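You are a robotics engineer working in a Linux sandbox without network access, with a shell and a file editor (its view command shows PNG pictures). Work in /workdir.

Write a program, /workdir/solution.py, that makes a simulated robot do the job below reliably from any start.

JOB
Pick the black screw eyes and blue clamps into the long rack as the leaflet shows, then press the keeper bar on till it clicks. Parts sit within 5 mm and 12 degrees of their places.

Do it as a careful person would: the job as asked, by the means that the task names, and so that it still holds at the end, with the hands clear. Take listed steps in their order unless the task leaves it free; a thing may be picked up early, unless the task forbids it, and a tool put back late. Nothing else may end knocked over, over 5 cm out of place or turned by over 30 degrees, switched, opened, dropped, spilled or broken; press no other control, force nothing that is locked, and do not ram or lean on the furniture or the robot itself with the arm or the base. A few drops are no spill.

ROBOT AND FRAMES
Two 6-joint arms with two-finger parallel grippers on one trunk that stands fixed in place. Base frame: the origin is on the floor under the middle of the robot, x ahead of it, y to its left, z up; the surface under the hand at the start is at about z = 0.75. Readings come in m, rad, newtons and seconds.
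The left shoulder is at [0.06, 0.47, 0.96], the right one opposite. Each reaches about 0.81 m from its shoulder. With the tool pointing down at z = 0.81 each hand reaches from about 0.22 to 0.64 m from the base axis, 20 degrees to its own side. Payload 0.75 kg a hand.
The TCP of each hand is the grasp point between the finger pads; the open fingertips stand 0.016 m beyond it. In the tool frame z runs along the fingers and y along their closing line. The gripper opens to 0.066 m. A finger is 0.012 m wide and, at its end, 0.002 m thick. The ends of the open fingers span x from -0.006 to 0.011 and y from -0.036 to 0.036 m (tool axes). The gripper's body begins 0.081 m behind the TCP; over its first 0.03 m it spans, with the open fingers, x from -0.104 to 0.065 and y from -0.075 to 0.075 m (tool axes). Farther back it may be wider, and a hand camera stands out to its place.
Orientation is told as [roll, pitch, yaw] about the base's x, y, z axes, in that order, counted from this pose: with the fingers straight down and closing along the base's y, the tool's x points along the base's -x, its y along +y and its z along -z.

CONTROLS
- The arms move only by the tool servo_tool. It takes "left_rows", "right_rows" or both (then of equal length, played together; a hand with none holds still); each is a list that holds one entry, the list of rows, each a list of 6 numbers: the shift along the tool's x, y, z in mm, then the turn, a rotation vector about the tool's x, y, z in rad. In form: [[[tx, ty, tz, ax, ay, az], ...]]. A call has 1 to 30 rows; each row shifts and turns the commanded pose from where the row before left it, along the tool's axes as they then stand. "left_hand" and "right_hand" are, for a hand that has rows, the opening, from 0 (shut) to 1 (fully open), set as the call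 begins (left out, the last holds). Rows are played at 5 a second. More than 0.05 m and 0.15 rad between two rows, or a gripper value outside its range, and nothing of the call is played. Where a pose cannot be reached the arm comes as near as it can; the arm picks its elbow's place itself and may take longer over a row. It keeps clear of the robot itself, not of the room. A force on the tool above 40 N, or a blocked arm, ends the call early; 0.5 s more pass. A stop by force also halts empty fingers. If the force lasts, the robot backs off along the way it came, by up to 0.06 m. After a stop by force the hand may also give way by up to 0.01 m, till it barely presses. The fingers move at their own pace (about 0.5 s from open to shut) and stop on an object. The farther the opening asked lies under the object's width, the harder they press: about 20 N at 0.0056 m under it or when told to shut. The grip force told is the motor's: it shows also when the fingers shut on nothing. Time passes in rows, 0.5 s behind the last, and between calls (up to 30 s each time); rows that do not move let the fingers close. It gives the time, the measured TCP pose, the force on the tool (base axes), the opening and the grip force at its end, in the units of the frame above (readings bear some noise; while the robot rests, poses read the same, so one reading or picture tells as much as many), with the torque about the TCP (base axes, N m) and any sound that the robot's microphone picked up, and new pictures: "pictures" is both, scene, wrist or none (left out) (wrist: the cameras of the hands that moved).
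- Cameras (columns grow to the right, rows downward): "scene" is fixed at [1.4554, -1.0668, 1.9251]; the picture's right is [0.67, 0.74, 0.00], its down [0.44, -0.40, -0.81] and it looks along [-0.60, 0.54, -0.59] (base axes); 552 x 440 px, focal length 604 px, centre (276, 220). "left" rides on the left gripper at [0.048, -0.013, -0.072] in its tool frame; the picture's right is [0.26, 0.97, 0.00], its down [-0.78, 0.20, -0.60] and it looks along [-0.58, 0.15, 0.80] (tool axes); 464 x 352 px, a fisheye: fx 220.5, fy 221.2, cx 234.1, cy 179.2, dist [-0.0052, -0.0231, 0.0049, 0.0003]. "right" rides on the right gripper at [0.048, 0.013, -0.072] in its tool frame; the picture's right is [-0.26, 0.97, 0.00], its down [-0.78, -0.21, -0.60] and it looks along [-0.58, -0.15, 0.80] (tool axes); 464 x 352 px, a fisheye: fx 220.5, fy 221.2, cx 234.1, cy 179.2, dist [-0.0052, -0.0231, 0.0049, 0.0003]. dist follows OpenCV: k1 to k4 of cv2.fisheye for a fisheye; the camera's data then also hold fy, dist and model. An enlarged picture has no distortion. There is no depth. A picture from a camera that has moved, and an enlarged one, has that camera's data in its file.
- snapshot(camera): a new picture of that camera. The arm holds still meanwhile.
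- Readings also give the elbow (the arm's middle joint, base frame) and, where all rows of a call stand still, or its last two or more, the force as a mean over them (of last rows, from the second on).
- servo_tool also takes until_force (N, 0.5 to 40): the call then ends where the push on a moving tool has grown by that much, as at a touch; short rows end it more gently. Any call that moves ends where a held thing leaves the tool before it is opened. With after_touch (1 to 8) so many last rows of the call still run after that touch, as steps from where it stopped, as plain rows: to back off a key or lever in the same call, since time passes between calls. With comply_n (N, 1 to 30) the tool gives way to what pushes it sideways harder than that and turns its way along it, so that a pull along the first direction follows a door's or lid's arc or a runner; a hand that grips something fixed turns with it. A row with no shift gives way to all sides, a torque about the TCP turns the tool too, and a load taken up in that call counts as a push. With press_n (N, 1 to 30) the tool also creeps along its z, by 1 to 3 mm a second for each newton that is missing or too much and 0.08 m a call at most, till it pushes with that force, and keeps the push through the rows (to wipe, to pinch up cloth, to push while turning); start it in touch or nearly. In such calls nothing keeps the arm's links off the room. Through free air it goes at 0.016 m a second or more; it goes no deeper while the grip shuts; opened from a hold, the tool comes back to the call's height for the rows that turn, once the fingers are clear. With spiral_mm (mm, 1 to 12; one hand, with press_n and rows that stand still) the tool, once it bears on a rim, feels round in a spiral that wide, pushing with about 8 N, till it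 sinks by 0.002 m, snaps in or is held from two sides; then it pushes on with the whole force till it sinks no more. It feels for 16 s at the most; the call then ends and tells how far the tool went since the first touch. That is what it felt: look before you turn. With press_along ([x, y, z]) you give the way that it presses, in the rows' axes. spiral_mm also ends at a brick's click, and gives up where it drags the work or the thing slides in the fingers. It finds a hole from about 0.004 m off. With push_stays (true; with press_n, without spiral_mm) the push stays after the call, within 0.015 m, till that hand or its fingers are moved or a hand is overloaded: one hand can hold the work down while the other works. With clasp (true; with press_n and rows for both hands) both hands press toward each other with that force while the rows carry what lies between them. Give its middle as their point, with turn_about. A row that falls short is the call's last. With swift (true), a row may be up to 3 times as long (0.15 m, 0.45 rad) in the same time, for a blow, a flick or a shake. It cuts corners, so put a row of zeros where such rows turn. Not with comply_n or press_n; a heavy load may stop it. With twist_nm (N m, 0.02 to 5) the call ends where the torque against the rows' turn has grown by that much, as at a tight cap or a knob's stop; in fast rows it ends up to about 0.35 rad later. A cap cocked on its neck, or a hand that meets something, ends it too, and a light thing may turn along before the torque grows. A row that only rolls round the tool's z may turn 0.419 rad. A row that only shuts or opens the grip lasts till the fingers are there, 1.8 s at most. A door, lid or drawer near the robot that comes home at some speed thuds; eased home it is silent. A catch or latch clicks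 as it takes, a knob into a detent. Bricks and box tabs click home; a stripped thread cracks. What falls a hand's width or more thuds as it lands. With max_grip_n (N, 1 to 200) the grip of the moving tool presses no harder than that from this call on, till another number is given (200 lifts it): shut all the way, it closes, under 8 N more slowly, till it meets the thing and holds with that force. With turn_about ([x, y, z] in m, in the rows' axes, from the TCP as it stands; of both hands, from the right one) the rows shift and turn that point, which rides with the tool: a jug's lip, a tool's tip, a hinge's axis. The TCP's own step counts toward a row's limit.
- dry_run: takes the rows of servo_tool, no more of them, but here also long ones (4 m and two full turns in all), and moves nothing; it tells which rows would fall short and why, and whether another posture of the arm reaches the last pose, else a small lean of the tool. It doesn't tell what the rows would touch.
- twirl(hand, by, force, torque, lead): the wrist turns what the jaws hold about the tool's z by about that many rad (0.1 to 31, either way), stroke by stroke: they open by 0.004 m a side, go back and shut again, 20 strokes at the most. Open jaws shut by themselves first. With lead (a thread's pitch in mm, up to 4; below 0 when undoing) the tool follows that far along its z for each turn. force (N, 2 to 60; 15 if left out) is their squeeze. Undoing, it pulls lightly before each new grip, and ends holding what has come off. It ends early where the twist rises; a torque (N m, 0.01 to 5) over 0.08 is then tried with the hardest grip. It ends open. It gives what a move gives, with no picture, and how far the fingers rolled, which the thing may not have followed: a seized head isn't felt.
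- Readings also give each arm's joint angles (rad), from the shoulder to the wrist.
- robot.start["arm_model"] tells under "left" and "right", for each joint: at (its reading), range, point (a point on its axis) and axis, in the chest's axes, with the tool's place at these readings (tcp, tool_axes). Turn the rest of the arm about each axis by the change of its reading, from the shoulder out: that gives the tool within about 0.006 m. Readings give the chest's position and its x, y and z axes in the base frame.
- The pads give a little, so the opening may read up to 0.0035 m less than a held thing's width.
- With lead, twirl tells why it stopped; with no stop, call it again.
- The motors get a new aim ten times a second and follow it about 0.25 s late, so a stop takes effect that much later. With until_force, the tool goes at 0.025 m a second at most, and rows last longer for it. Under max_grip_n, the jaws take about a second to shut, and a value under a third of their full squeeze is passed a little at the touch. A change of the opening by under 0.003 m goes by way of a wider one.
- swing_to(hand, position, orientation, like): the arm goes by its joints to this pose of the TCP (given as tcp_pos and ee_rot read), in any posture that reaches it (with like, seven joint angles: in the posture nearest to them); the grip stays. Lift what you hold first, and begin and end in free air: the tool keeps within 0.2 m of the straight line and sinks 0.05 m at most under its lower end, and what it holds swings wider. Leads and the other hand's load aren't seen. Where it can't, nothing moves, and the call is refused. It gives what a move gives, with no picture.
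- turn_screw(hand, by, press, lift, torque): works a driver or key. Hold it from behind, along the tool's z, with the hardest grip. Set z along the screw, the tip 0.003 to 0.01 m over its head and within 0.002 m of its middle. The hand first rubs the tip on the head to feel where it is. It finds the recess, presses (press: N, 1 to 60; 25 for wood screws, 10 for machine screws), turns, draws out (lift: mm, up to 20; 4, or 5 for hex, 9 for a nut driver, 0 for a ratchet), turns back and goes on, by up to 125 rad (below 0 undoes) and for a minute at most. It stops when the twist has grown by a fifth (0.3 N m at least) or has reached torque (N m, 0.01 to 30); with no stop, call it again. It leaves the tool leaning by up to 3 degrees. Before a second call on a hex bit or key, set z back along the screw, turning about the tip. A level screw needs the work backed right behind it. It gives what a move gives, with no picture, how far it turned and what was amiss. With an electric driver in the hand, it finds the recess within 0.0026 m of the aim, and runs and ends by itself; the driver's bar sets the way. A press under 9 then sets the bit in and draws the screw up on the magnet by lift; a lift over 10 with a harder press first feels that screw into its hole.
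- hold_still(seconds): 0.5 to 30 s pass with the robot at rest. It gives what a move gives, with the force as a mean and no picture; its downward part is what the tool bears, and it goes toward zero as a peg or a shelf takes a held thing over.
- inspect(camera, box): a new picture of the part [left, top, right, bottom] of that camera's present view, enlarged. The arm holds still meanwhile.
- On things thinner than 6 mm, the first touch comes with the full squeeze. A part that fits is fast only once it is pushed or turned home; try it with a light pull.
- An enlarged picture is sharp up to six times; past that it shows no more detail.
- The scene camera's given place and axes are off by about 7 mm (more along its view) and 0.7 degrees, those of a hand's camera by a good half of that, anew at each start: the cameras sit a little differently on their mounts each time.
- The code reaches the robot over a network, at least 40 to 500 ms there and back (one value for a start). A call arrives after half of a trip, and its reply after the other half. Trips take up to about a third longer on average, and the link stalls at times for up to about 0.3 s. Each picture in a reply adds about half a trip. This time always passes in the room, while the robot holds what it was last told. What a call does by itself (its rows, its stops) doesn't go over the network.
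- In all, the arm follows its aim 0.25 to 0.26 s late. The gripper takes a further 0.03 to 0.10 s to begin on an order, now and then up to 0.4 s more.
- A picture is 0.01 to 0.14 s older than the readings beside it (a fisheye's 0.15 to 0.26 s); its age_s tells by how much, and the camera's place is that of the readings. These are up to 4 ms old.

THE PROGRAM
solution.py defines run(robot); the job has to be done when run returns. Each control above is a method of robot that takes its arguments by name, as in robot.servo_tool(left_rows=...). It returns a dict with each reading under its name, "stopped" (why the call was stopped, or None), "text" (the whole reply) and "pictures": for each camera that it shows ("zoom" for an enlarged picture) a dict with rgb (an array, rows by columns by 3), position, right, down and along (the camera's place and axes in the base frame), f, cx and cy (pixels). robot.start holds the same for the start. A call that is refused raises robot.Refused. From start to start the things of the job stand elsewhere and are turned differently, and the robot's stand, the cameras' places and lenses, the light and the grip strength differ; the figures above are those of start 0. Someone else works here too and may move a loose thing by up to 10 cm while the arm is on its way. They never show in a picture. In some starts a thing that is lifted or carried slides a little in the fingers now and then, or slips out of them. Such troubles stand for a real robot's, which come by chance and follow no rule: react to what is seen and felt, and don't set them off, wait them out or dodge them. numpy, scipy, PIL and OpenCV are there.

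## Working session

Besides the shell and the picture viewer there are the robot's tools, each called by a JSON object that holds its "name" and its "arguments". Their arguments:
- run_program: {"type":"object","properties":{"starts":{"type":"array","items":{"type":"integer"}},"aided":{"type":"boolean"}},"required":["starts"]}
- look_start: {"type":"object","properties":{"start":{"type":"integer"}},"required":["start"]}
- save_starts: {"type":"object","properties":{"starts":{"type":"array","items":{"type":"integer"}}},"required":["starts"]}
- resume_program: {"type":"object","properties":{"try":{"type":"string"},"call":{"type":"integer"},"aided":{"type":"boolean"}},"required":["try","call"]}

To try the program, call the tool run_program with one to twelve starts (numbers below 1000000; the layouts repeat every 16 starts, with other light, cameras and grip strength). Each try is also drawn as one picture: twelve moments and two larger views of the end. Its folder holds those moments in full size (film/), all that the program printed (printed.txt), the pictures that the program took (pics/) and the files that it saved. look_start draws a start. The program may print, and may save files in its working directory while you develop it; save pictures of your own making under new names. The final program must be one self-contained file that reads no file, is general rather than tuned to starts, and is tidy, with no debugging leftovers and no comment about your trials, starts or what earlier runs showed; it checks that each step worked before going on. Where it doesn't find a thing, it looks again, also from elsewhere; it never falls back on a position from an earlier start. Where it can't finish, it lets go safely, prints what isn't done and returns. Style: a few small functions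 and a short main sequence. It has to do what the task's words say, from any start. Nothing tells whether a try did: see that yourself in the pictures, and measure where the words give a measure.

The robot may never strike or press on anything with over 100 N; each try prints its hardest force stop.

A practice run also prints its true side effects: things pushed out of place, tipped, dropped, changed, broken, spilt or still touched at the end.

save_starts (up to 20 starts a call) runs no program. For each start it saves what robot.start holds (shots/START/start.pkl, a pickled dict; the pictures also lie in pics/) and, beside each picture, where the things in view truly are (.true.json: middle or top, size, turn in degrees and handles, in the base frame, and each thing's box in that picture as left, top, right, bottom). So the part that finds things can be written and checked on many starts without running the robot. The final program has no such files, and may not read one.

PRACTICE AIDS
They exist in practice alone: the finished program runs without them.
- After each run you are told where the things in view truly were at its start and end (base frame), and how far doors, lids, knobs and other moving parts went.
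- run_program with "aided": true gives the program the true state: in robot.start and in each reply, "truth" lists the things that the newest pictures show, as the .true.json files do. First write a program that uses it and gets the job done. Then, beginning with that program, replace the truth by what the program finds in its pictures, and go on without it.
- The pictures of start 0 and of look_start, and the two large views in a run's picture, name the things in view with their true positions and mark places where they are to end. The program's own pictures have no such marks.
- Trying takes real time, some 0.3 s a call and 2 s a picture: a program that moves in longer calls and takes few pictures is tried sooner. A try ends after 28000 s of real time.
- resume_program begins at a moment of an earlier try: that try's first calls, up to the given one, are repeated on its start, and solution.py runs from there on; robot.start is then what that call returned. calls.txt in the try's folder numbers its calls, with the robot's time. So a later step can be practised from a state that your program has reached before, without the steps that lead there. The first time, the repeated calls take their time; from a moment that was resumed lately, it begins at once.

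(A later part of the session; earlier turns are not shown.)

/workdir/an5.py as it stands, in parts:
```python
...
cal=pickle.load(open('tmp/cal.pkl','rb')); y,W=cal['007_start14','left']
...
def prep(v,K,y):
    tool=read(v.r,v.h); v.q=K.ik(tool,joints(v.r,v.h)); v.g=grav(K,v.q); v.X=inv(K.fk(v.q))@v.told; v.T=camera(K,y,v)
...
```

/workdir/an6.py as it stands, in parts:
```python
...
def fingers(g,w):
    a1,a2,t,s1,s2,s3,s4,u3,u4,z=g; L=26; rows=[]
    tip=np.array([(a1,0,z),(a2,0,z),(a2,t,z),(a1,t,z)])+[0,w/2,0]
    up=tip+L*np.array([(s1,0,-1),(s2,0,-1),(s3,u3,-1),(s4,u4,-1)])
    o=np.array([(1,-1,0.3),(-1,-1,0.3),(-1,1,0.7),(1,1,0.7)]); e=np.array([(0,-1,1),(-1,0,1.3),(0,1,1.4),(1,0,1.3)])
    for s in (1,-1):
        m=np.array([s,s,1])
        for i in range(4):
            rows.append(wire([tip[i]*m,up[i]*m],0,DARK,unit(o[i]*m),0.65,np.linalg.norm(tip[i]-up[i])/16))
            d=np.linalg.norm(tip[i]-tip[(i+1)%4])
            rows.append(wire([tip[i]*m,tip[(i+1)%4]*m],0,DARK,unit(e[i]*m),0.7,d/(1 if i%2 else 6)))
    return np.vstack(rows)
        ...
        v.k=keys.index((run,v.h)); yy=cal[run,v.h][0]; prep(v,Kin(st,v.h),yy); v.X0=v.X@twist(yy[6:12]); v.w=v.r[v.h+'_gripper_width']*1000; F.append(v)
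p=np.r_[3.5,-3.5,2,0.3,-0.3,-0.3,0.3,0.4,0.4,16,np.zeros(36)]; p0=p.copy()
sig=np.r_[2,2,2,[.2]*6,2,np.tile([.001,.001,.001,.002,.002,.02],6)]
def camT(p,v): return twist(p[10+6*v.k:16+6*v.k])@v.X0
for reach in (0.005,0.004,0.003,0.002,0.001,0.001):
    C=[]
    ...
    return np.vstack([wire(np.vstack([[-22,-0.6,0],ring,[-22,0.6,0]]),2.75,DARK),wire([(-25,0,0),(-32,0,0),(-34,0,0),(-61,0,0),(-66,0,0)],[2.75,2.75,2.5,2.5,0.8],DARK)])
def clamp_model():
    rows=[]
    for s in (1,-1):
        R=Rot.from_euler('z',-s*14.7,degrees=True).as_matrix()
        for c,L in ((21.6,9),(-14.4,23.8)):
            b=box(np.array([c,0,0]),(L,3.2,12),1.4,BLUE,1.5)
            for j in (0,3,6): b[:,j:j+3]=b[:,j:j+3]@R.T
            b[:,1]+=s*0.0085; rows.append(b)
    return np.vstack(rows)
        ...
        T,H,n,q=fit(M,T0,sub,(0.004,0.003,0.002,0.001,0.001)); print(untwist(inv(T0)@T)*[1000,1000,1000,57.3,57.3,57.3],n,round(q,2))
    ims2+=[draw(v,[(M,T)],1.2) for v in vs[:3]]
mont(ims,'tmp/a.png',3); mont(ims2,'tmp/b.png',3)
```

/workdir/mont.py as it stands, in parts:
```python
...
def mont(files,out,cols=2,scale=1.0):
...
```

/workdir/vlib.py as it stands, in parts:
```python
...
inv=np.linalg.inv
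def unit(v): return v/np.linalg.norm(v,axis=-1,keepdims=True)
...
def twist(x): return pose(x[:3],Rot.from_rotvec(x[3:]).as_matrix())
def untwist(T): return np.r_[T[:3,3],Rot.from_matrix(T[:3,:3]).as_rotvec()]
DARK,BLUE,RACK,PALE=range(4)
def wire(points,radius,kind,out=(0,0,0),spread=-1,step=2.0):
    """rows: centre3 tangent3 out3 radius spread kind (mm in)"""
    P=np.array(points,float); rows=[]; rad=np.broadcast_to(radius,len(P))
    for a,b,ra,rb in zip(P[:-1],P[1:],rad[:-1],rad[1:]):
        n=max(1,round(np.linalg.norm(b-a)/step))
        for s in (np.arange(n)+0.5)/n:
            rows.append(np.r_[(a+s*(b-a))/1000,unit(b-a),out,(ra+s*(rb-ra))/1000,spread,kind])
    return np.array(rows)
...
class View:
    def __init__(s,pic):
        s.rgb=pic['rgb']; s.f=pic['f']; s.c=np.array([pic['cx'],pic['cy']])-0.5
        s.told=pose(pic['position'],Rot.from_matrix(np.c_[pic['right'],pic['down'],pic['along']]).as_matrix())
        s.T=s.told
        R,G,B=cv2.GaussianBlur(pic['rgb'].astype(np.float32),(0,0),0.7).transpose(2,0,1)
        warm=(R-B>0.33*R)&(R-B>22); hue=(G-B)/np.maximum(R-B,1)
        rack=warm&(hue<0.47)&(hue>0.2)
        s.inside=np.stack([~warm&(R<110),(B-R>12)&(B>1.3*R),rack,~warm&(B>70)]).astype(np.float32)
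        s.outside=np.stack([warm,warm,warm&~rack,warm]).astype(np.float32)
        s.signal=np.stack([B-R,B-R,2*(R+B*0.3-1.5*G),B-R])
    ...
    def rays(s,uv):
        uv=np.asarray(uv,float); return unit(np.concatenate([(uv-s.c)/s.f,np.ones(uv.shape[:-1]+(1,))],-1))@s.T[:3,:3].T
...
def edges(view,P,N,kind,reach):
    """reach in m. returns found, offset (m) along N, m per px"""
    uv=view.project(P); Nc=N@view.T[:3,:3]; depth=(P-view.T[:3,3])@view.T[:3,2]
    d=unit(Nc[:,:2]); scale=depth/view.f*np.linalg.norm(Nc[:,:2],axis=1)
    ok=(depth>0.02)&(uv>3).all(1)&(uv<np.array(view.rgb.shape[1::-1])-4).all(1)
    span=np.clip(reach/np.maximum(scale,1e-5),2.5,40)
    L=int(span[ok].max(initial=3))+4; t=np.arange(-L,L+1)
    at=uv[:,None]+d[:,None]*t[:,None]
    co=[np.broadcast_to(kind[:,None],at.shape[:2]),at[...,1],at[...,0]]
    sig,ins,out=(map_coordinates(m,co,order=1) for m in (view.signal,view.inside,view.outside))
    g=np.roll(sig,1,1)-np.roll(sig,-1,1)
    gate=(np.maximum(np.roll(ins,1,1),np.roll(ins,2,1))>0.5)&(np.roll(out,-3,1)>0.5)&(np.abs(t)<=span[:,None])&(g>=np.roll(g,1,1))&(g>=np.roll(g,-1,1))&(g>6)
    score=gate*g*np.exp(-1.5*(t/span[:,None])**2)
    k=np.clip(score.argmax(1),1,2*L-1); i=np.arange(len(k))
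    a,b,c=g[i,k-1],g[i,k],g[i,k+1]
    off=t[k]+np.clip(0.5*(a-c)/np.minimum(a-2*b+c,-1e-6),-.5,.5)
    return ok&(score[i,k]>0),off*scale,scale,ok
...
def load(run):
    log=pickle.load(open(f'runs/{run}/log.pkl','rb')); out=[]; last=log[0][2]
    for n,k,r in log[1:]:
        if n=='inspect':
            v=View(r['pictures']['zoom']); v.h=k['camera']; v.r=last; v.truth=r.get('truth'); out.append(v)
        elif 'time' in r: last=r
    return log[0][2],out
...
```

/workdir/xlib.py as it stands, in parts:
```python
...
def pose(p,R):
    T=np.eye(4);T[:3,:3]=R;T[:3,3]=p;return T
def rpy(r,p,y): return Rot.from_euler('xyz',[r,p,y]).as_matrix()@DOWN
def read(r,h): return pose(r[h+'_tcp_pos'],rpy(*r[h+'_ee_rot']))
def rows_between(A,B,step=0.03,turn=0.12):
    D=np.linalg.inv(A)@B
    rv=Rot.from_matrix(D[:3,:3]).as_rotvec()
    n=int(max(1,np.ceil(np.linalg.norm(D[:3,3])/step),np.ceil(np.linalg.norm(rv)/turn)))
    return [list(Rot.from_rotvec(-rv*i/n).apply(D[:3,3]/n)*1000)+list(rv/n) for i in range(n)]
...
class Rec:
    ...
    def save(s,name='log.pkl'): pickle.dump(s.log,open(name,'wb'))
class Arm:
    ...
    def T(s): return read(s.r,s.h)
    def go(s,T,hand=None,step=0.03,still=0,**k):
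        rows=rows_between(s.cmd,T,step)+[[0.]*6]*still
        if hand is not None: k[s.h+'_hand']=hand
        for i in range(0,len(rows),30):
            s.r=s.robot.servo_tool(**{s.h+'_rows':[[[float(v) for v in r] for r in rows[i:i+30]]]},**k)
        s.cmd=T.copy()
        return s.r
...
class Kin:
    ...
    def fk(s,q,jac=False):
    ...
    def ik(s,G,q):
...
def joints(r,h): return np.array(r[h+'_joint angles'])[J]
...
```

View /workdir/tmp/a.png

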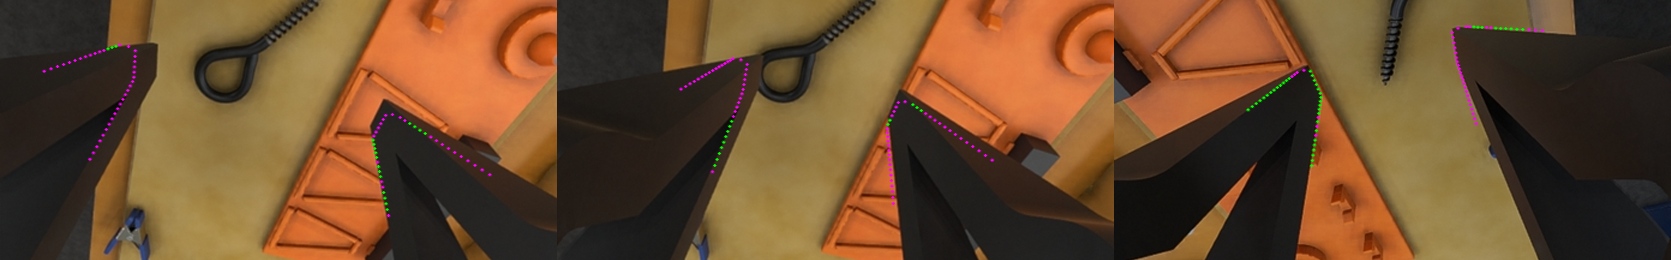

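View /workdir/tmp/b.png

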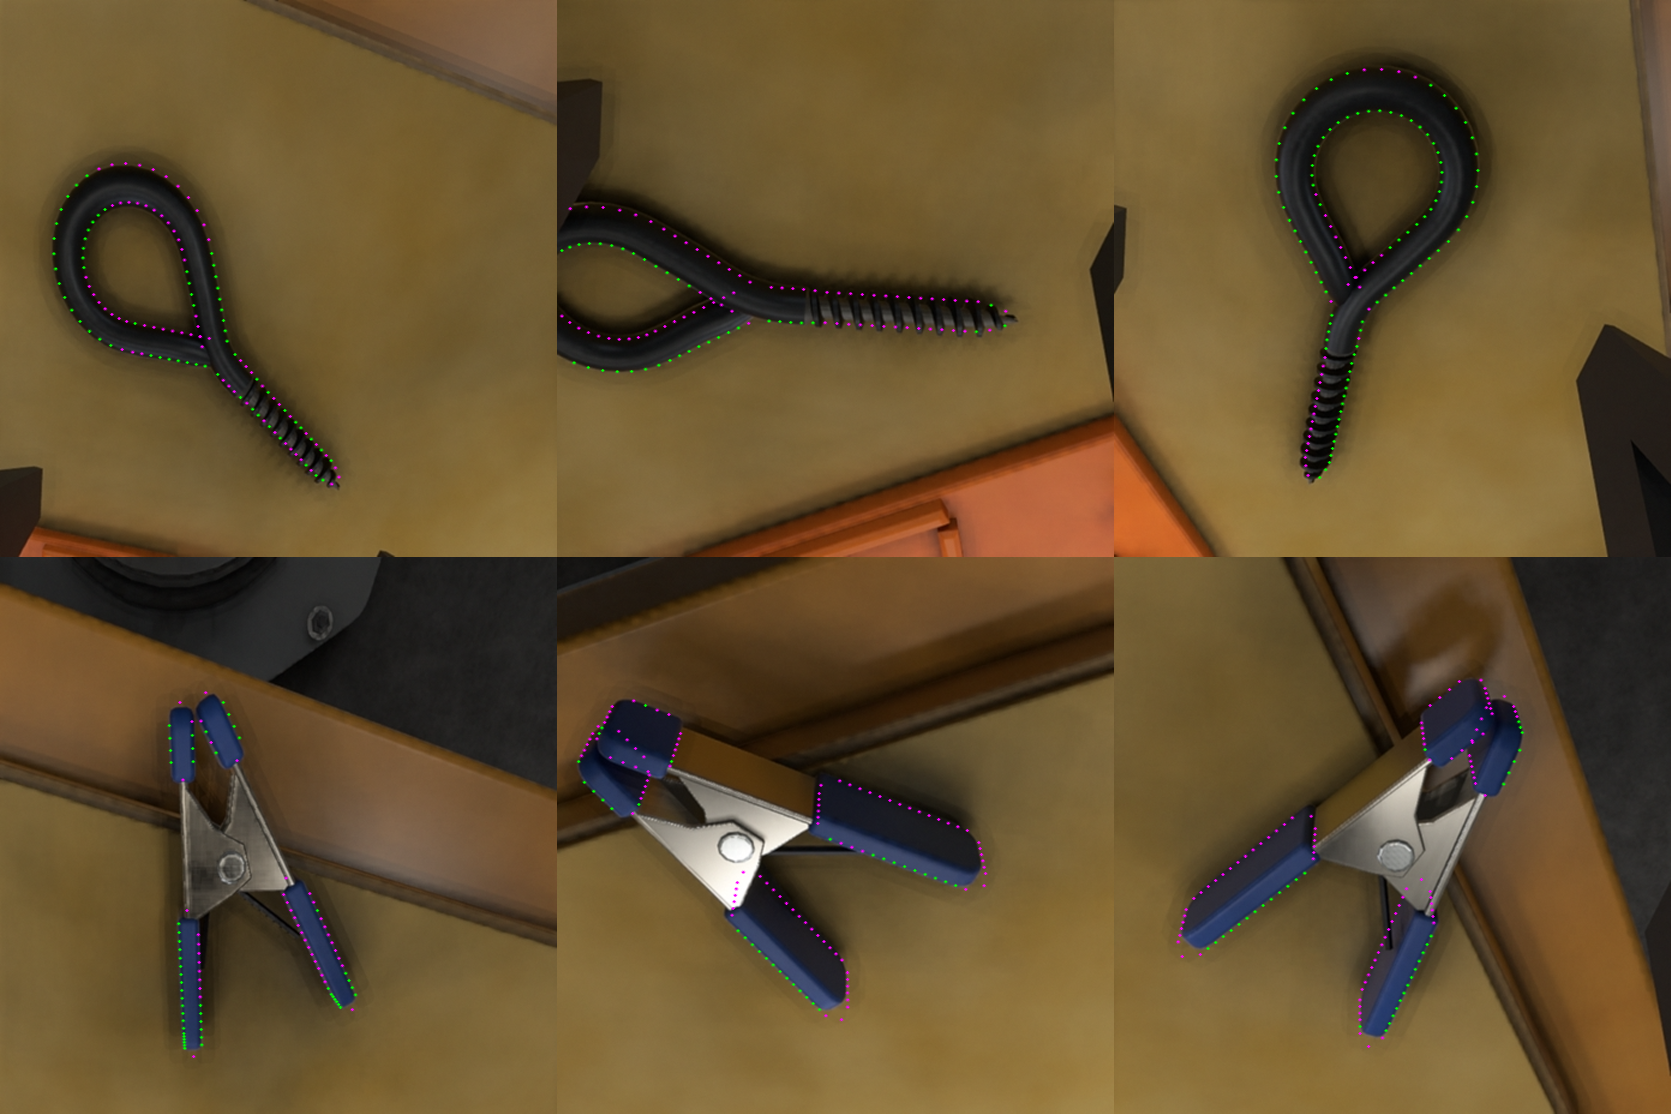

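```bash
cd /workdir; python3 - <<'EOF'
import re
s=open('vlib.py').read()
a=s.index("    co=[np.broadcast_to(kind"); b=s.index("    score=gate*g")
s=s[:a]+'''    R,G,B=cv2.remap(view.smooth,at.astype(np.float32),None,cv2.INTER_LINEAR).transpose(2,0,1)
    kind=kind[:,None]; warmth=R-B; hue=(G-B)/np.maximum(warmth,1)
    sig=np.where(kind==RACK,2*R+0.6*B-3*G,-warmth)
    I=lambda a:np.roll(a,2,1); O=lambda a:np.roll(a,-3,1)
    dull=I(warmth)<0.5*O(warmth)
    match=np.select([kind==DARK,kind==BLUE,kind==PALE],[dull&(I(R)<0.85*O(R)),dull&(np.minimum(I(warmth),np.roll(warmth,3,1))<4),dull&(I(B)>O(B))],(I(hue)<np.minimum(0.48,O(hue)-0.07))&(I(warmth)>0.4*I(R))&(I(R)>0.6*O(R)))
    g=np.roll(sig,1,1)-np.roll(sig,-1,1)
    gate=match&O(warmth>np.maximum(0.25*R,15))&(np.abs(t)<=span[:,None])&(g>=np.roll(g,1,1))&(g>=np.roll(g,-1,1))&(g>5)
'''+s[b:]
s=s.replace("R,G,B=cv2.GaussianBlur(pic['rgb'].astype(np.float32),(0,0),0.7).transpose(2,0,1)","s.smooth=cv2.GaussianBlur(pic['rgb'].astype(np.float32),(0,0),0.7); R,G,B=s.smooth.transpose(2,0,1)")
open('vlib.py','w').write(s)
EOF
cat > an7.py <<'EOF'
from an5 import *
st,VV=load('007_start14')
for v,pts in ((VV[25],[(150,177),(149,206),(370,229),(357,256),(0,192),(107,290),(440,266),(380,385)]),(VV[27],[(761-533,195),(765-533,217),(835-533,212),(823-533,240)]),(VV[55],[(143,741-533),(158,768-533),(374,682-533),(376,718-533)])):
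    yy=cal['007_start14',v.h][0]; prep(v,Kin(st,v.h),yy); v.T=v.X@twist(yy[6:12]); w=v.r[v.h+'_gripper_width']; print(v.T[:3,3]*1000,w)
    for u in pts:
        d=v.rays(np.array(u)/1.15-0.5); s=-1 if u[0]<265 else 1
        print('  ',u,(v.T[:3,3]+d*(s*w/2-v.T[1,3])/d[1])*1000,(v.T[:3,3]+d*(0.016-v.T[2,3])/d[2])*1000)
EOF
python3 an7.py
```

```text
[ 49.722  -9.787 -73.35 ] 0.0661
   (150, 177) [  7.186 -33.05   16.077] [  7.223 -33.03   16.   ]
   (149, 206) [ -2.496 -33.05   16.829] [ -2.016 -32.836  16.   ]
   (370, 229) [ 8.822 33.05  13.845] [ 7.811 34.108 16.   ]
   (357, 256) [-1.057 33.05  13.209] [-2.694 34.431 16.   ]
   (0, 192) [ 28.878 -33.05  -41.469] [ -8.698 -74.984  16.   ]
   (107, 290) [ -8.203 -33.05  -15.4  ] [-39.59  -45.655  16.   ]
   (440, 266) [ 20.928  33.05  -20.795] [ 0.768 63.041 16.   ]
   (380, 385) [ -9.481  33.05  -27.842] [-66.516  74.319  16.   ]
[ 49.355  -9.878 -73.469] 0.0201
   (228, 195) [ 42.117 -10.05  -58.096] [  7.232 -10.881  16.   ]
   (232, 217) [ 54.806 -10.05  -83.445] [ 0.469 -8.332 16.   ]
   (302, 212) [10.814 10.05   9.172] [ 7.629 11.696 16.   ]
   (290, 240) [-0.024 10.05  11.267] [-2.782 11.163 16.   ]
[ 41.035  12.899 -71.07 ] 0.066
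   (143, 208) [  8.627 -33.     14.81 ] [  8.178 -33.636  16.   ]
   (158, 235) [ -0.912 -33.     15.115] [ -1.343 -33.472  16.   ]
   (374, 149) [ 7.755 33.    17.637] [ 8.369 32.629 16.   ]
   (376, 185) [-2.934 33.    18.307] [-1.799 32.481 16.   ]
```

```bash
cd /workdir; python3 - <<'EOF'
s=open('an6.py').read()
s=s.replace("m=np.array([s,s,1])","m=np.array([1,s,1])").replace("p=np.r_[3.5,-3.5,2,0.3,-0.3,-0.3,0.3,0.4,0.4,16,","p=np.r_[7.5,-2,1,0.35,-0.19,-0.19,0.25,0.3,0.3,16,").replace("sig=np.r_[2,2,2,[.2]*6,2,np.tile([.001,.001,.001,.002,.002,.02],6)]","sig=np.r_[1,1,0.5,[.05]*6,1,np.tile([.0005,.0005,.0005,.001,.001,.005],6)]")
s=s.replace("(0.005,0.004,0.003,0.002,0.001,0.001)","(0.003,0.003,0.002,0.002,0.001,0.001)")
a=s.index('def clamp_model'); b=s.index('ims2=[]')
s=s[:a]+'''def slab(points,radius,kind,step):
    P=np.array(points,float)
    return np.vstack([wire([a,b],radius,kind,np.cross(unit(b-a),[0,1,0]),0,step) for a,b in zip(P[:-1],P[1:])])
def clamp_model(g=(25.3,24.6,4.3,3,1.6,14.7,8.5)):
    rows=[]; back,front,h,c,r,ang,yo=g
    for s in (1,-1):
        R=Rot.from_euler('z',-s*ang,degrees=True).as_matrix()
        for P in ([(-3,0,-h),(c-back,0,-h),(0.3*c-back,0,0.3*c-h),(-back,0,c-h)],[(17.5,0,h),(front-c,0,h),(front-0.3*c,0,h-0.3*c),(front,0,h-c)]):
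            b=slab(np.vstack([P,np.array(P)[::-1]*[1,1,-1]]),r,BLUE,1.5)
            for j in (0,3,6): b[:,j:j+3]=b[:,j:j+3]@R.T
            b[:,1]+=s*yo/1000; rows.append(b)
    return np.vstack(rows)
'''+s[b:]
s=s.replace("for v in vs[:3]]","for v in vs[:3] if M[0,11]==BLUE]").replace("mont(ims,'tmp/a.png',3); mont(ims2,'tmp/b.png',3)","cv2.imwrite('tmp/a.png',np.vstack([np.hstack(ims),np.hstack(ims2)[100:520]]))")
open('an6.py','w').write(s)
EOF
python3 an6.py
```

```text
1170 0.2835937149607607 [ 8.604 -1.37   1.464  0.35  -0.149 -0.19   0.208  0.3    0.425 15.525]
[[  1.12   -0.319  -0.102  -0.041  -0.079   1.771]
 [  0.619  -0.02   -1.582 -16.427  -0.066  -6.981]
 [ -0.091  -0.169  -2.065   0.158   0.099  -2.809]
 [ -0.764  -1.259   0.245  -8.307   0.097  -5.519]
 [ -0.001   1.149   1.002   0.482   0.103  -4.815]
 [ -0.393  -1.144   2.742 -16.862  -0.162  -0.805]]
[-0.205  1.099  0.204 -0.637 -2.465  0.682] 105 0.89
[ 0.562  2.166 -1.533  0.547 -0.456  0.09 ] 39 0.81
[-0.303  0.573 -0.293 -1.05   1.653  0.828] 100 0.86
[-0.006  0.415  0.969  2.034  0.33   0.72 ] 100 0.92
[-0.015  0.609  0.8   -0.32   0.287  0.76 ] 288 0.74
[ 0.268 -0.145 -2.142 -1.209  6.752  0.04 ] 79 0.95
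[ 1.077  0.382 -1.229 -1.9    1.889  1.041] 61 0.86
[ 1.066  0.061 -0.336  2.451 -0.181  0.257] 81 0.95
[ 0.054 -0.488 -0.502 -0.555 -2.268  0.181] 57 0.95
[ 0.716 -0.083 -0.514  1.413  0.044  0.218] 229 0.76
```

View /workdir/tmp/a.png

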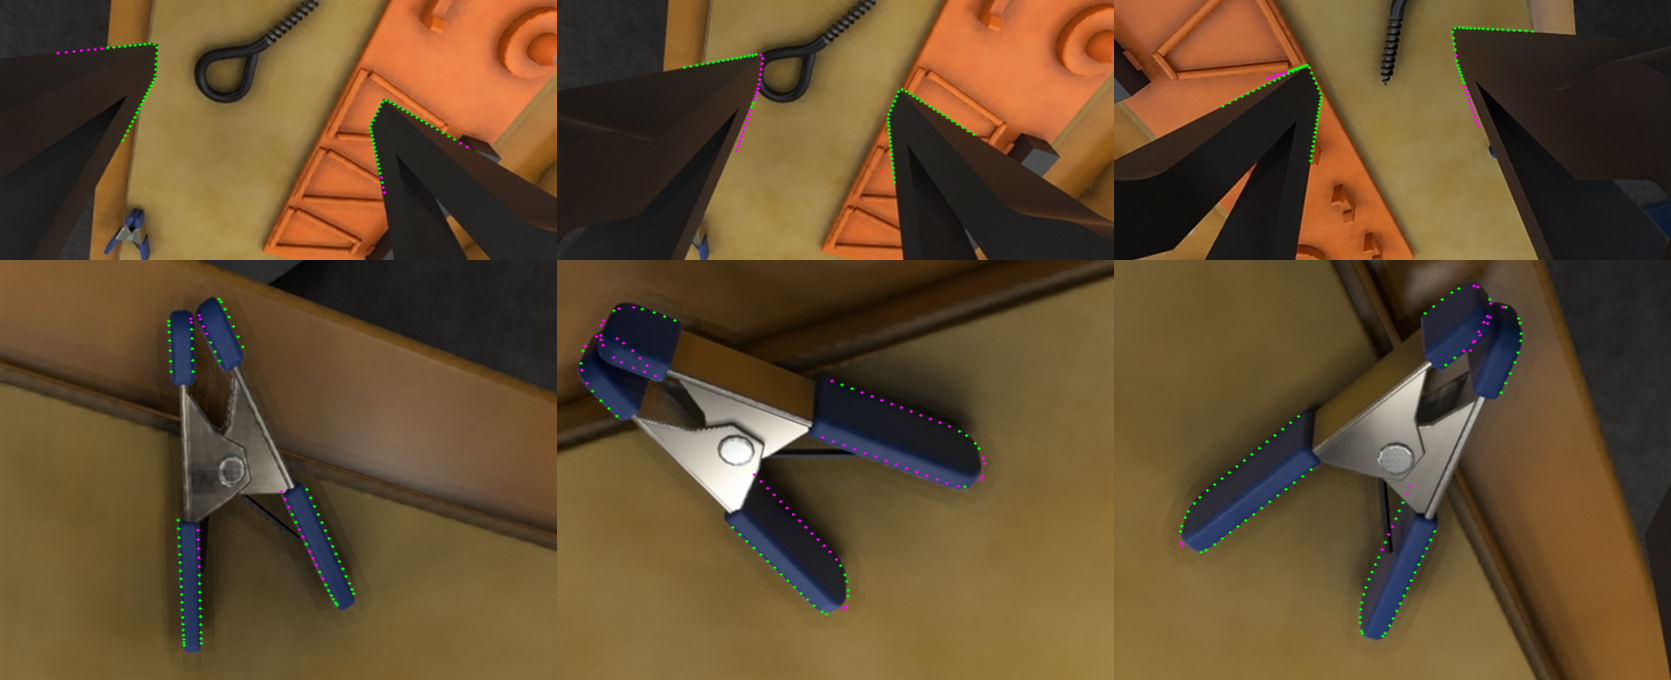

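```bash
cd /workdir; cat > e5.py <<'EOF'
def run(robot):
    np.set_printoptions(suppress=True,linewidth=250,precision=1)
    robot=Rec(robot)
    out=open('out.txt','w')
    def P(*a): print(*a,file=out,flush=True)
    h='left'; A=Arm(robot,h); K=Kin(robot.start,h)
    T=pose([0.42,0.12,0.88],rpy(0,0,0))
    A.go(T); q0=K.ik(T,joints(A.r,h))
    for j,st in ((4,1.5),(3,1.5),(0,1.5),(5,1.5),(1,3),(2,3)):
        o=[];oth=[]
        for s in list(range(1,13))+list(range(11,-9,-1))+list(range(-7,1)):
            qc=q0.copy(); qc[j]+=s*st*0.001
            A.go(K.fk(qc)); qm=K.ik(A.T,qc); o.append((qm-q0)[j]*1000); oth.append((qm-q0)*1000)
        P('joint',j+1,'step',st,np.round(o).astype(int).tolist(),'sd',np.std(np.diff(oth,axis=0),axis=0))
    if abs(robot.start['left_tcp_pos'][0]-0.3488)<1e-3:
      for z in (0.70,0.74,0.78,0.81,0.84,0.87,0.9,0.93):
        o=[]
        for yaw in (0,1.57,-3.14):
            G=pose([0.42,0.2,z],rpy(0,0,yaw)); rows=rows_between(A.cmd,G,1,4)+rows_between(G,pose([0.1,0.2,z],rpy(0,0,yaw)),1,4)
            t=robot.dry_run(left_rows=[[[float(v) for v in r] for r in rows]])['text']
            o.append(round(0.1+float(t.split('short by ')[1].split()[0]),3) if 'short by' in t else t[:30])
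        P(z,o)
    robot.save()
EOF
cat xlib.py e5.py > solution.py; python3 - <<'EOF'
from vlib import *
for run in ['007_start14','007_start8']:
    st,V=load(run)
    for h in ('left','right'):
        X=np.array([untwist(inv(read(v.r,h))@v.told) for v in V if v.h==h])*1000; p=st['pictures'][h]
        print(X.mean(0),X.std(0),untwist(inv(read(st,h))@pose(p['position'],np.c_[p['right'],p['down'],p['along']]))*1000)
EOF
```

```text
[  48.177  -13.024  -72.626 -544.057 -418.125 1261.538] [0.384 0.312 0.164 0.973 0.898 0.803] [  48.183  -13.066  -72.583 -543.249 -417.87  1261.758]
[  48.306   13.132  -73.321 -448.689 -582.144 1756.432] [0.621 0.464 0.231 0.946 0.712 0.659] [  48.002   13.314  -73.4   -449.284 -582.015 1756.434]
[  48.43   -12.816  -72.784 -543.825 -418.546 1263.993] [0.435 0.396 0.171 0.855 1.051 0.686] [  48.688  -12.21   -72.638 -542.353 -419.725 1263.858]
[  48.72    12.776  -73.811 -447.759 -582.268 1758.446] [0.323 0.445 0.163 0.766 0.88  0.698] [  48.614   12.291  -73.644 -447.833 -583.039 1757.938]
```

{"name": "run_program", "arguments": {"starts": [0,14], "aided": true}}

```text
start 0: the program ran to its end; ended at 214 s after 265 calls; force stops 0; side effects: none; picture: runs/009_start0/film.png
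truly, at the start (base frame, m): peg rack middle [0.377, 0.132, 0.789], turned -91.0 degrees; black screw eye middle [0.321, 0.417, 0.764], turned 160.0 degrees; black screw eye middle [0.235, 0.326, 0.764], turned 9.0 degrees; black screw eye middle [0.292, 0.032, 0.764], turned 91.0 degrees; blue spring clamp middle [0.262, -0.141, 0.767], turned 89.0 degrees; blue spring clamp middle [0.233, 0.138, 0.767], turned 0.0 degrees; blue spring clamp middle [0.408, -0.124, 0.767], turned -45.0 degrees; keeper bar middle [0.412, 0.051, 0.775], turned -91.0 degrees; clamp lever middle [0.278, -0.14, 0.767], turned to -0.0 degrees (shut 0.0, open 27.0); clamp lever middle [0.397, -0.135, 0.767], turned to -0.0 degrees (shut 0.0, open 27.0); test pad middle [0.329, 0.133, 0.755], turned -91.0 degrees; clamp lever middle [0.234, 0.122, 0.767], turned to -0.0 degrees (shut 0.0, open 27.0); clamp tray middle [0.512, 0.36, 0.766], turned -90.0 degrees; rack leaflet middle [0.323, -0.424, 0.883], turned -86.0 degrees
truly, at the end (base frame, m): peg rack middle [0.377, 0.132, 0.789], turned -91.0 degrees; black screw eye middle [0.321, 0.417, 0.764], turned 160.0 degrees; black screw eye middle [0.235, 0.326, 0.764], turned 9.0 degrees; black screw eye middle [0.292, 0.032, 0.764], turned 91.0 degrees; blue spring clamp middle [0.262, -0.141, 0.767], turned 89.0 degrees; blue spring clamp middle [0.233, 0.138, 0.767], turned 0.0 degrees; blue spring clamp middle [0.408, -0.124, 0.767], turned -45.0 degrees; keeper bar middle [0.412, 0.051, 0.775], turned -91.0 degrees; test pad middle [0.329, 0.133, 0.755], turned -91.0 degrees; clamp lever middle [0.234, 0.122, 0.767], turned to -0.0 degrees (shut 0.0, open 27.0); spring clamp middle [0.647, -0.009, 0.796], turned 60.0 degrees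; clamp lever middle [0.397, -0.135, 0.767], turned to -0.0 degrees (shut 0.0, open 27.0); clamp tray middle [0.512, 0.36, 0.766], turned -90.0 degrees; clamp lever middle [0.662, -0.017, 0.796], turned to -0.0 degrees (shut 0.0, open 27.0); clamp lever middle [0.278, -0.14, 0.767], turned to -0.0 degrees (shut 0.0, open 27.0); screw eye middle [0.646, -0.116, 0.793], turned -74.0 degrees
truly, parts that move: clamp lever turns from 0 (shut) to 27 (open) degrees: -0 at the start, -0 to -0 on the way, -0 at the end; clamp lever turns from 0 (shut) to 27 (open) degrees: -0 at the start, -0 to -0 on the way, -0 at the end; clamp lever turns from 0 (shut) to 27 (open) degrees: -0 at the start, -0 to -0 on the way, -0 at the end; clamp lever turns from 0 (shut) to 27 (open) degrees: -0 at the start, -0 to -0 on the way, -0 at the end

start 14: the program ran to its end; ended at 219 s after 241 calls; force stops 0; side effects: none; picture: runs/009_start14/film.png
truly, at the start (base frame, m): peg rack middle [0.421, 0.005, 0.789], turned -89.0 degrees; black screw eye middle [0.339, 0.288, 0.763], turned -88.0 degrees; black screw eye middle [0.414, 0.281, 0.764], turned 109.0 degrees; black screw eye middle [0.319, -0.006, 0.764], turned 60.0 degrees; blue spring clamp middle [0.267, -0.175, 0.767], turned 88.0 degrees; blue spring clamp middle [0.273, 0.083, 0.767], turned -148.0 degrees; blue spring clamp middle [0.341, -0.228, 0.767], turned -47.0 degrees; keeper bar middle [0.459, -0.075, 0.775], turned -89.0 degrees; clamp lever middle [0.33, -0.24, 0.767], turned to -0.0 degrees (shut 0.0, open 27.0); clamp lever middle [0.283, -0.174, 0.767], turned to -0.0 degrees (shut 0.0, open 27.0); clamp lever middle [0.264, 0.096, 0.767], turned to -0.0 degrees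 (shut 0.0, open 27.0); test pad middle [0.373, 0.004, 0.755], turned -89.0 degrees; rack leaflet middle [0.383, -0.575, 0.883], turned -85.0 degrees; screw eye middle [0.696, -0.267, 0.793], turned -75.0 degrees; spring clamp middle [0.697, -0.16, 0.796], turned 60.0 degrees; clamp lever middle [0.712, -0.167, 0.796], turned to -0.0 degrees (shut 0.0, open 27.0)
truly, at the end (base frame, m): peg rack middle [0.421, 0.005, 0.789], turned -89.0 degrees; black screw eye middle [0.339, 0.288, 0.763], turned -88.0 degrees; black screw eye middle [0.414, 0.281, 0.764], turned 109.0 degrees; black screw eye middle [0.319, -0.006, 0.764], turned 60.0 degrees; blue spring clamp middle [0.267, -0.175, 0.767], turned 88.0 degrees; blue spring clamp middle [0.273, 0.083, 0.767], turned -148.0 degrees; blue spring clamp middle [0.341, -0.228, 0.767], turned -47.0 degrees; keeper bar middle [0.459, -0.075, 0.775], turned -89.0 degrees; test pad middle [0.373, 0.004, 0.755], turned -89.0 degrees; clamp lever middle [0.264, 0.096, 0.767], turned to -0.0 degrees (shut 0.0, open 27.0); clamp tray middle [0.562, 0.21, 0.766], turned -90.0 degrees; clamp lever middle [0.33, -0.24, 0.767], turned to -0.0 degrees (shut 0.0, open 27.0); clamp lever middle [0.283, -0.174, 0.767], turned to -0.0 degrees (shut 0.0, open 27.0); eye tray middle [0.562, 0.365, 0.766], turned -90.0 degrees; rack leaflet middle [0.383, -0.575, 0.883], turned -85.0 degrees; spring clamp middle [0.697, -0.16, 0.796], turned 60.0 degrees
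truly, parts that move: clamp lever turns from 0 (shut) to 27 (open) degrees: -0 at the start, -0 to -0 on the way, -0 at the end; clamp lever turns from 0 (shut) to 27 (open) degrees: -0 at the start, -0 to -0 on the way, -0 at the end; clamp lever turns from 0 (shut) to 27 (open) degrees: -0 at the start, -0 to -0 on the way, -0 at the end; clamp lever turns from 0 (shut) to 27 (open) degrees: -0 at the start, -0 to -0 on the way, -0 at the end
```

```bash
cd /workdir; cat runs/009*/out.txt
```

```text
joint 5 step 1.5 [7, 5, 6, 8, 11, 12, 12, 12, 20, 21, 21, 21, 21, 21, 21, 21, 21, 21, 6, 6, 6, 6, 6, 8, 8, 1, 1, 1, 0, -1, -1, -1, -1, -6, -7, -7, -5, -2, -2, 3] sd [0.2 0.6 1.  0.4 3.3 0.4]
joint 4 step 1.5 [-4, -4, 1, 3, 3, 8, 8, 8, 8, 8, 16, 16, 16, 16, 16, 16, 16, 16, 6, 6, 6, 6, 6, -4, -4, -4, -4, -3, -3, -11, -12, -12, -12, -12, -12, -12, -12, -5, -5, -5] sd [0.2 0.4 0.8 3.2 1.9 0.5]
joint 1 step 1.5 [0, 0, 0, 0, 1, 1, 3, 3, 7, 8, 9, 10, 10, 10, 10, 10, 10, 10, 10, 10, 10, 9, 9, 7, 5, 5, 4, 3, 2, 1, -1, -4, -5, -5, -5, -4, -5, -5, -5, -5] sd [1.1 0.6 1.1 1.  2.4 0.9]
joint 6 step 1.5 [3, 1, 5, 3, 4, 4, 4, 6, 15, 15, 15, 15, 15, 15, 15, 15, 15, 16, 14, 14, 14, 14, 14, 5, 5, 4, 4, 4, 4, 4, -6, -6, -6, -7, -7, -7, -7, -7, -7, -8] sd [0.3 0.4 0.7 0.9 0.8 2.7]
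joint 2 step 3 [7, 7, 7, 8, 11, 14, 21, 21, 24, 31, 30, 31, 31, 30, 31, 30, 30, 32, 31, 32, 31, 30, 30, 29, 20, 20, 16, 16, 15, 7, 5, 3, 4, 3, 3, 2, 1, 2, 2, 2] sd [0.4 2.8 1.6 1.1 3.8 1.1]
joint 3 step 3 [-6, -6, -3, 0, 5, 7, 14, 12, 13, 17, 16, 22, 22, 22, 22, 22, 21, 16, 16, 9, 8, 7, 4, -3, -3, -8, -12, -14, -16, -25, -22, -26, -27, -25, -23, -23, -22, -18, -16, -10] sd [0.4 0.9 3.5 1.4 3.9 0.5]
0.7 [0.238, 0.25, 0.287]
0.74 [0.238, 0.25, 0.213]
0.78 [0.202, 0.232, 0.2]
0.81 [0.19, 0.222, 0.187]
0.84 [0.185, 0.209, 0.176]
0.87 ['every row is in reach', 'every row is in reach', 'every row is in reach']
0.9 ['every row is in reach', 'every row is in reach', 'every row is in reach']
0.93 ['every row is in reach', 'every row is in reach', 'every row is in reach']
joint 5 step 1.5 [8, 6, 6, 6, 12, 12, 13, 11, 14, 14, 18, 18, 18, 18, 18, 17, 17, 18, 15, 15, 12, 16, 16, 3, 5, 4, 3, 2, 3, 2, -3, -10, -11, -12, -11, -10, -5, -5, -1, 2] sd [0.3 0.4 0.9 0.4 3.4 0.4]
joint 4 step 1.5 [5, 5, 10, 12, 12, 10, 16, 16, 16, 18, 23, 23, 23, 23, 23, 23, 22, 22, 14, 14, 14, 14, 14, 5, 5, 5, 5, 5, 5, -4, -4, -4, -3, -3, -5, -5, -5, 1, 3, 3] sd [0.3 0.7 1.3 3.  2.1 0.7]
joint 1 step 1.5 [0, 0, 1, 1, 1, 1, 1, 4, 7, 8, 10, 11, 12, 12, 12, 11, 11, 11, 11, 11, 11, 10, 8, 8, 5, 4, 3, 3, 1, -1, -3, -4, -4, -4, -4, -4, -4, -4, -4, -4] sd [1.1 0.5 0.9 0.8 1.3 0.6]
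joint 6 step 1.5 [0, 0, 0, 0, 0, 7, 7, 6, 6, 5, 6, 15, 15, 16, 16, 16, 12, 12, 10, 10, 6, 6, 6, 5, 5, 5, 5, -4, -7, -6, -6, -8, -10, -10, -10, -10, -10, -10, -10, -7] sd [0.2 0.5 0.9 0.9 1.1 2.7]
joint 2 step 3 [5, 5, 5, 6, 9, 9, 13, 17, 18, 24, 26, 29, 29, 31, 30, 30, 29, 29, 29, 29, 29, 27, 26, 25, 20, 14, 15, 9, 9, 7, 2, 0, -3, -3, -4, -5, -4, -4, -4, -3] sd [0.4 2.5 1.4 1.4 3.6 0.9]
joint 3 step 3 [1, 0, 1, 5, 5, 10, 12, 13, 15, 20, 23, 24, 29, 30, 29, 29, 21, 20, 20, 13, 12, 7, 3, 0, -4, -6, -6, -7, -12, -13, -16, -21, -21, -21, -21, -22, -20, -11, -6, -7] sd [0.4 1.  3.5 1.2 3.5 0.8]
```

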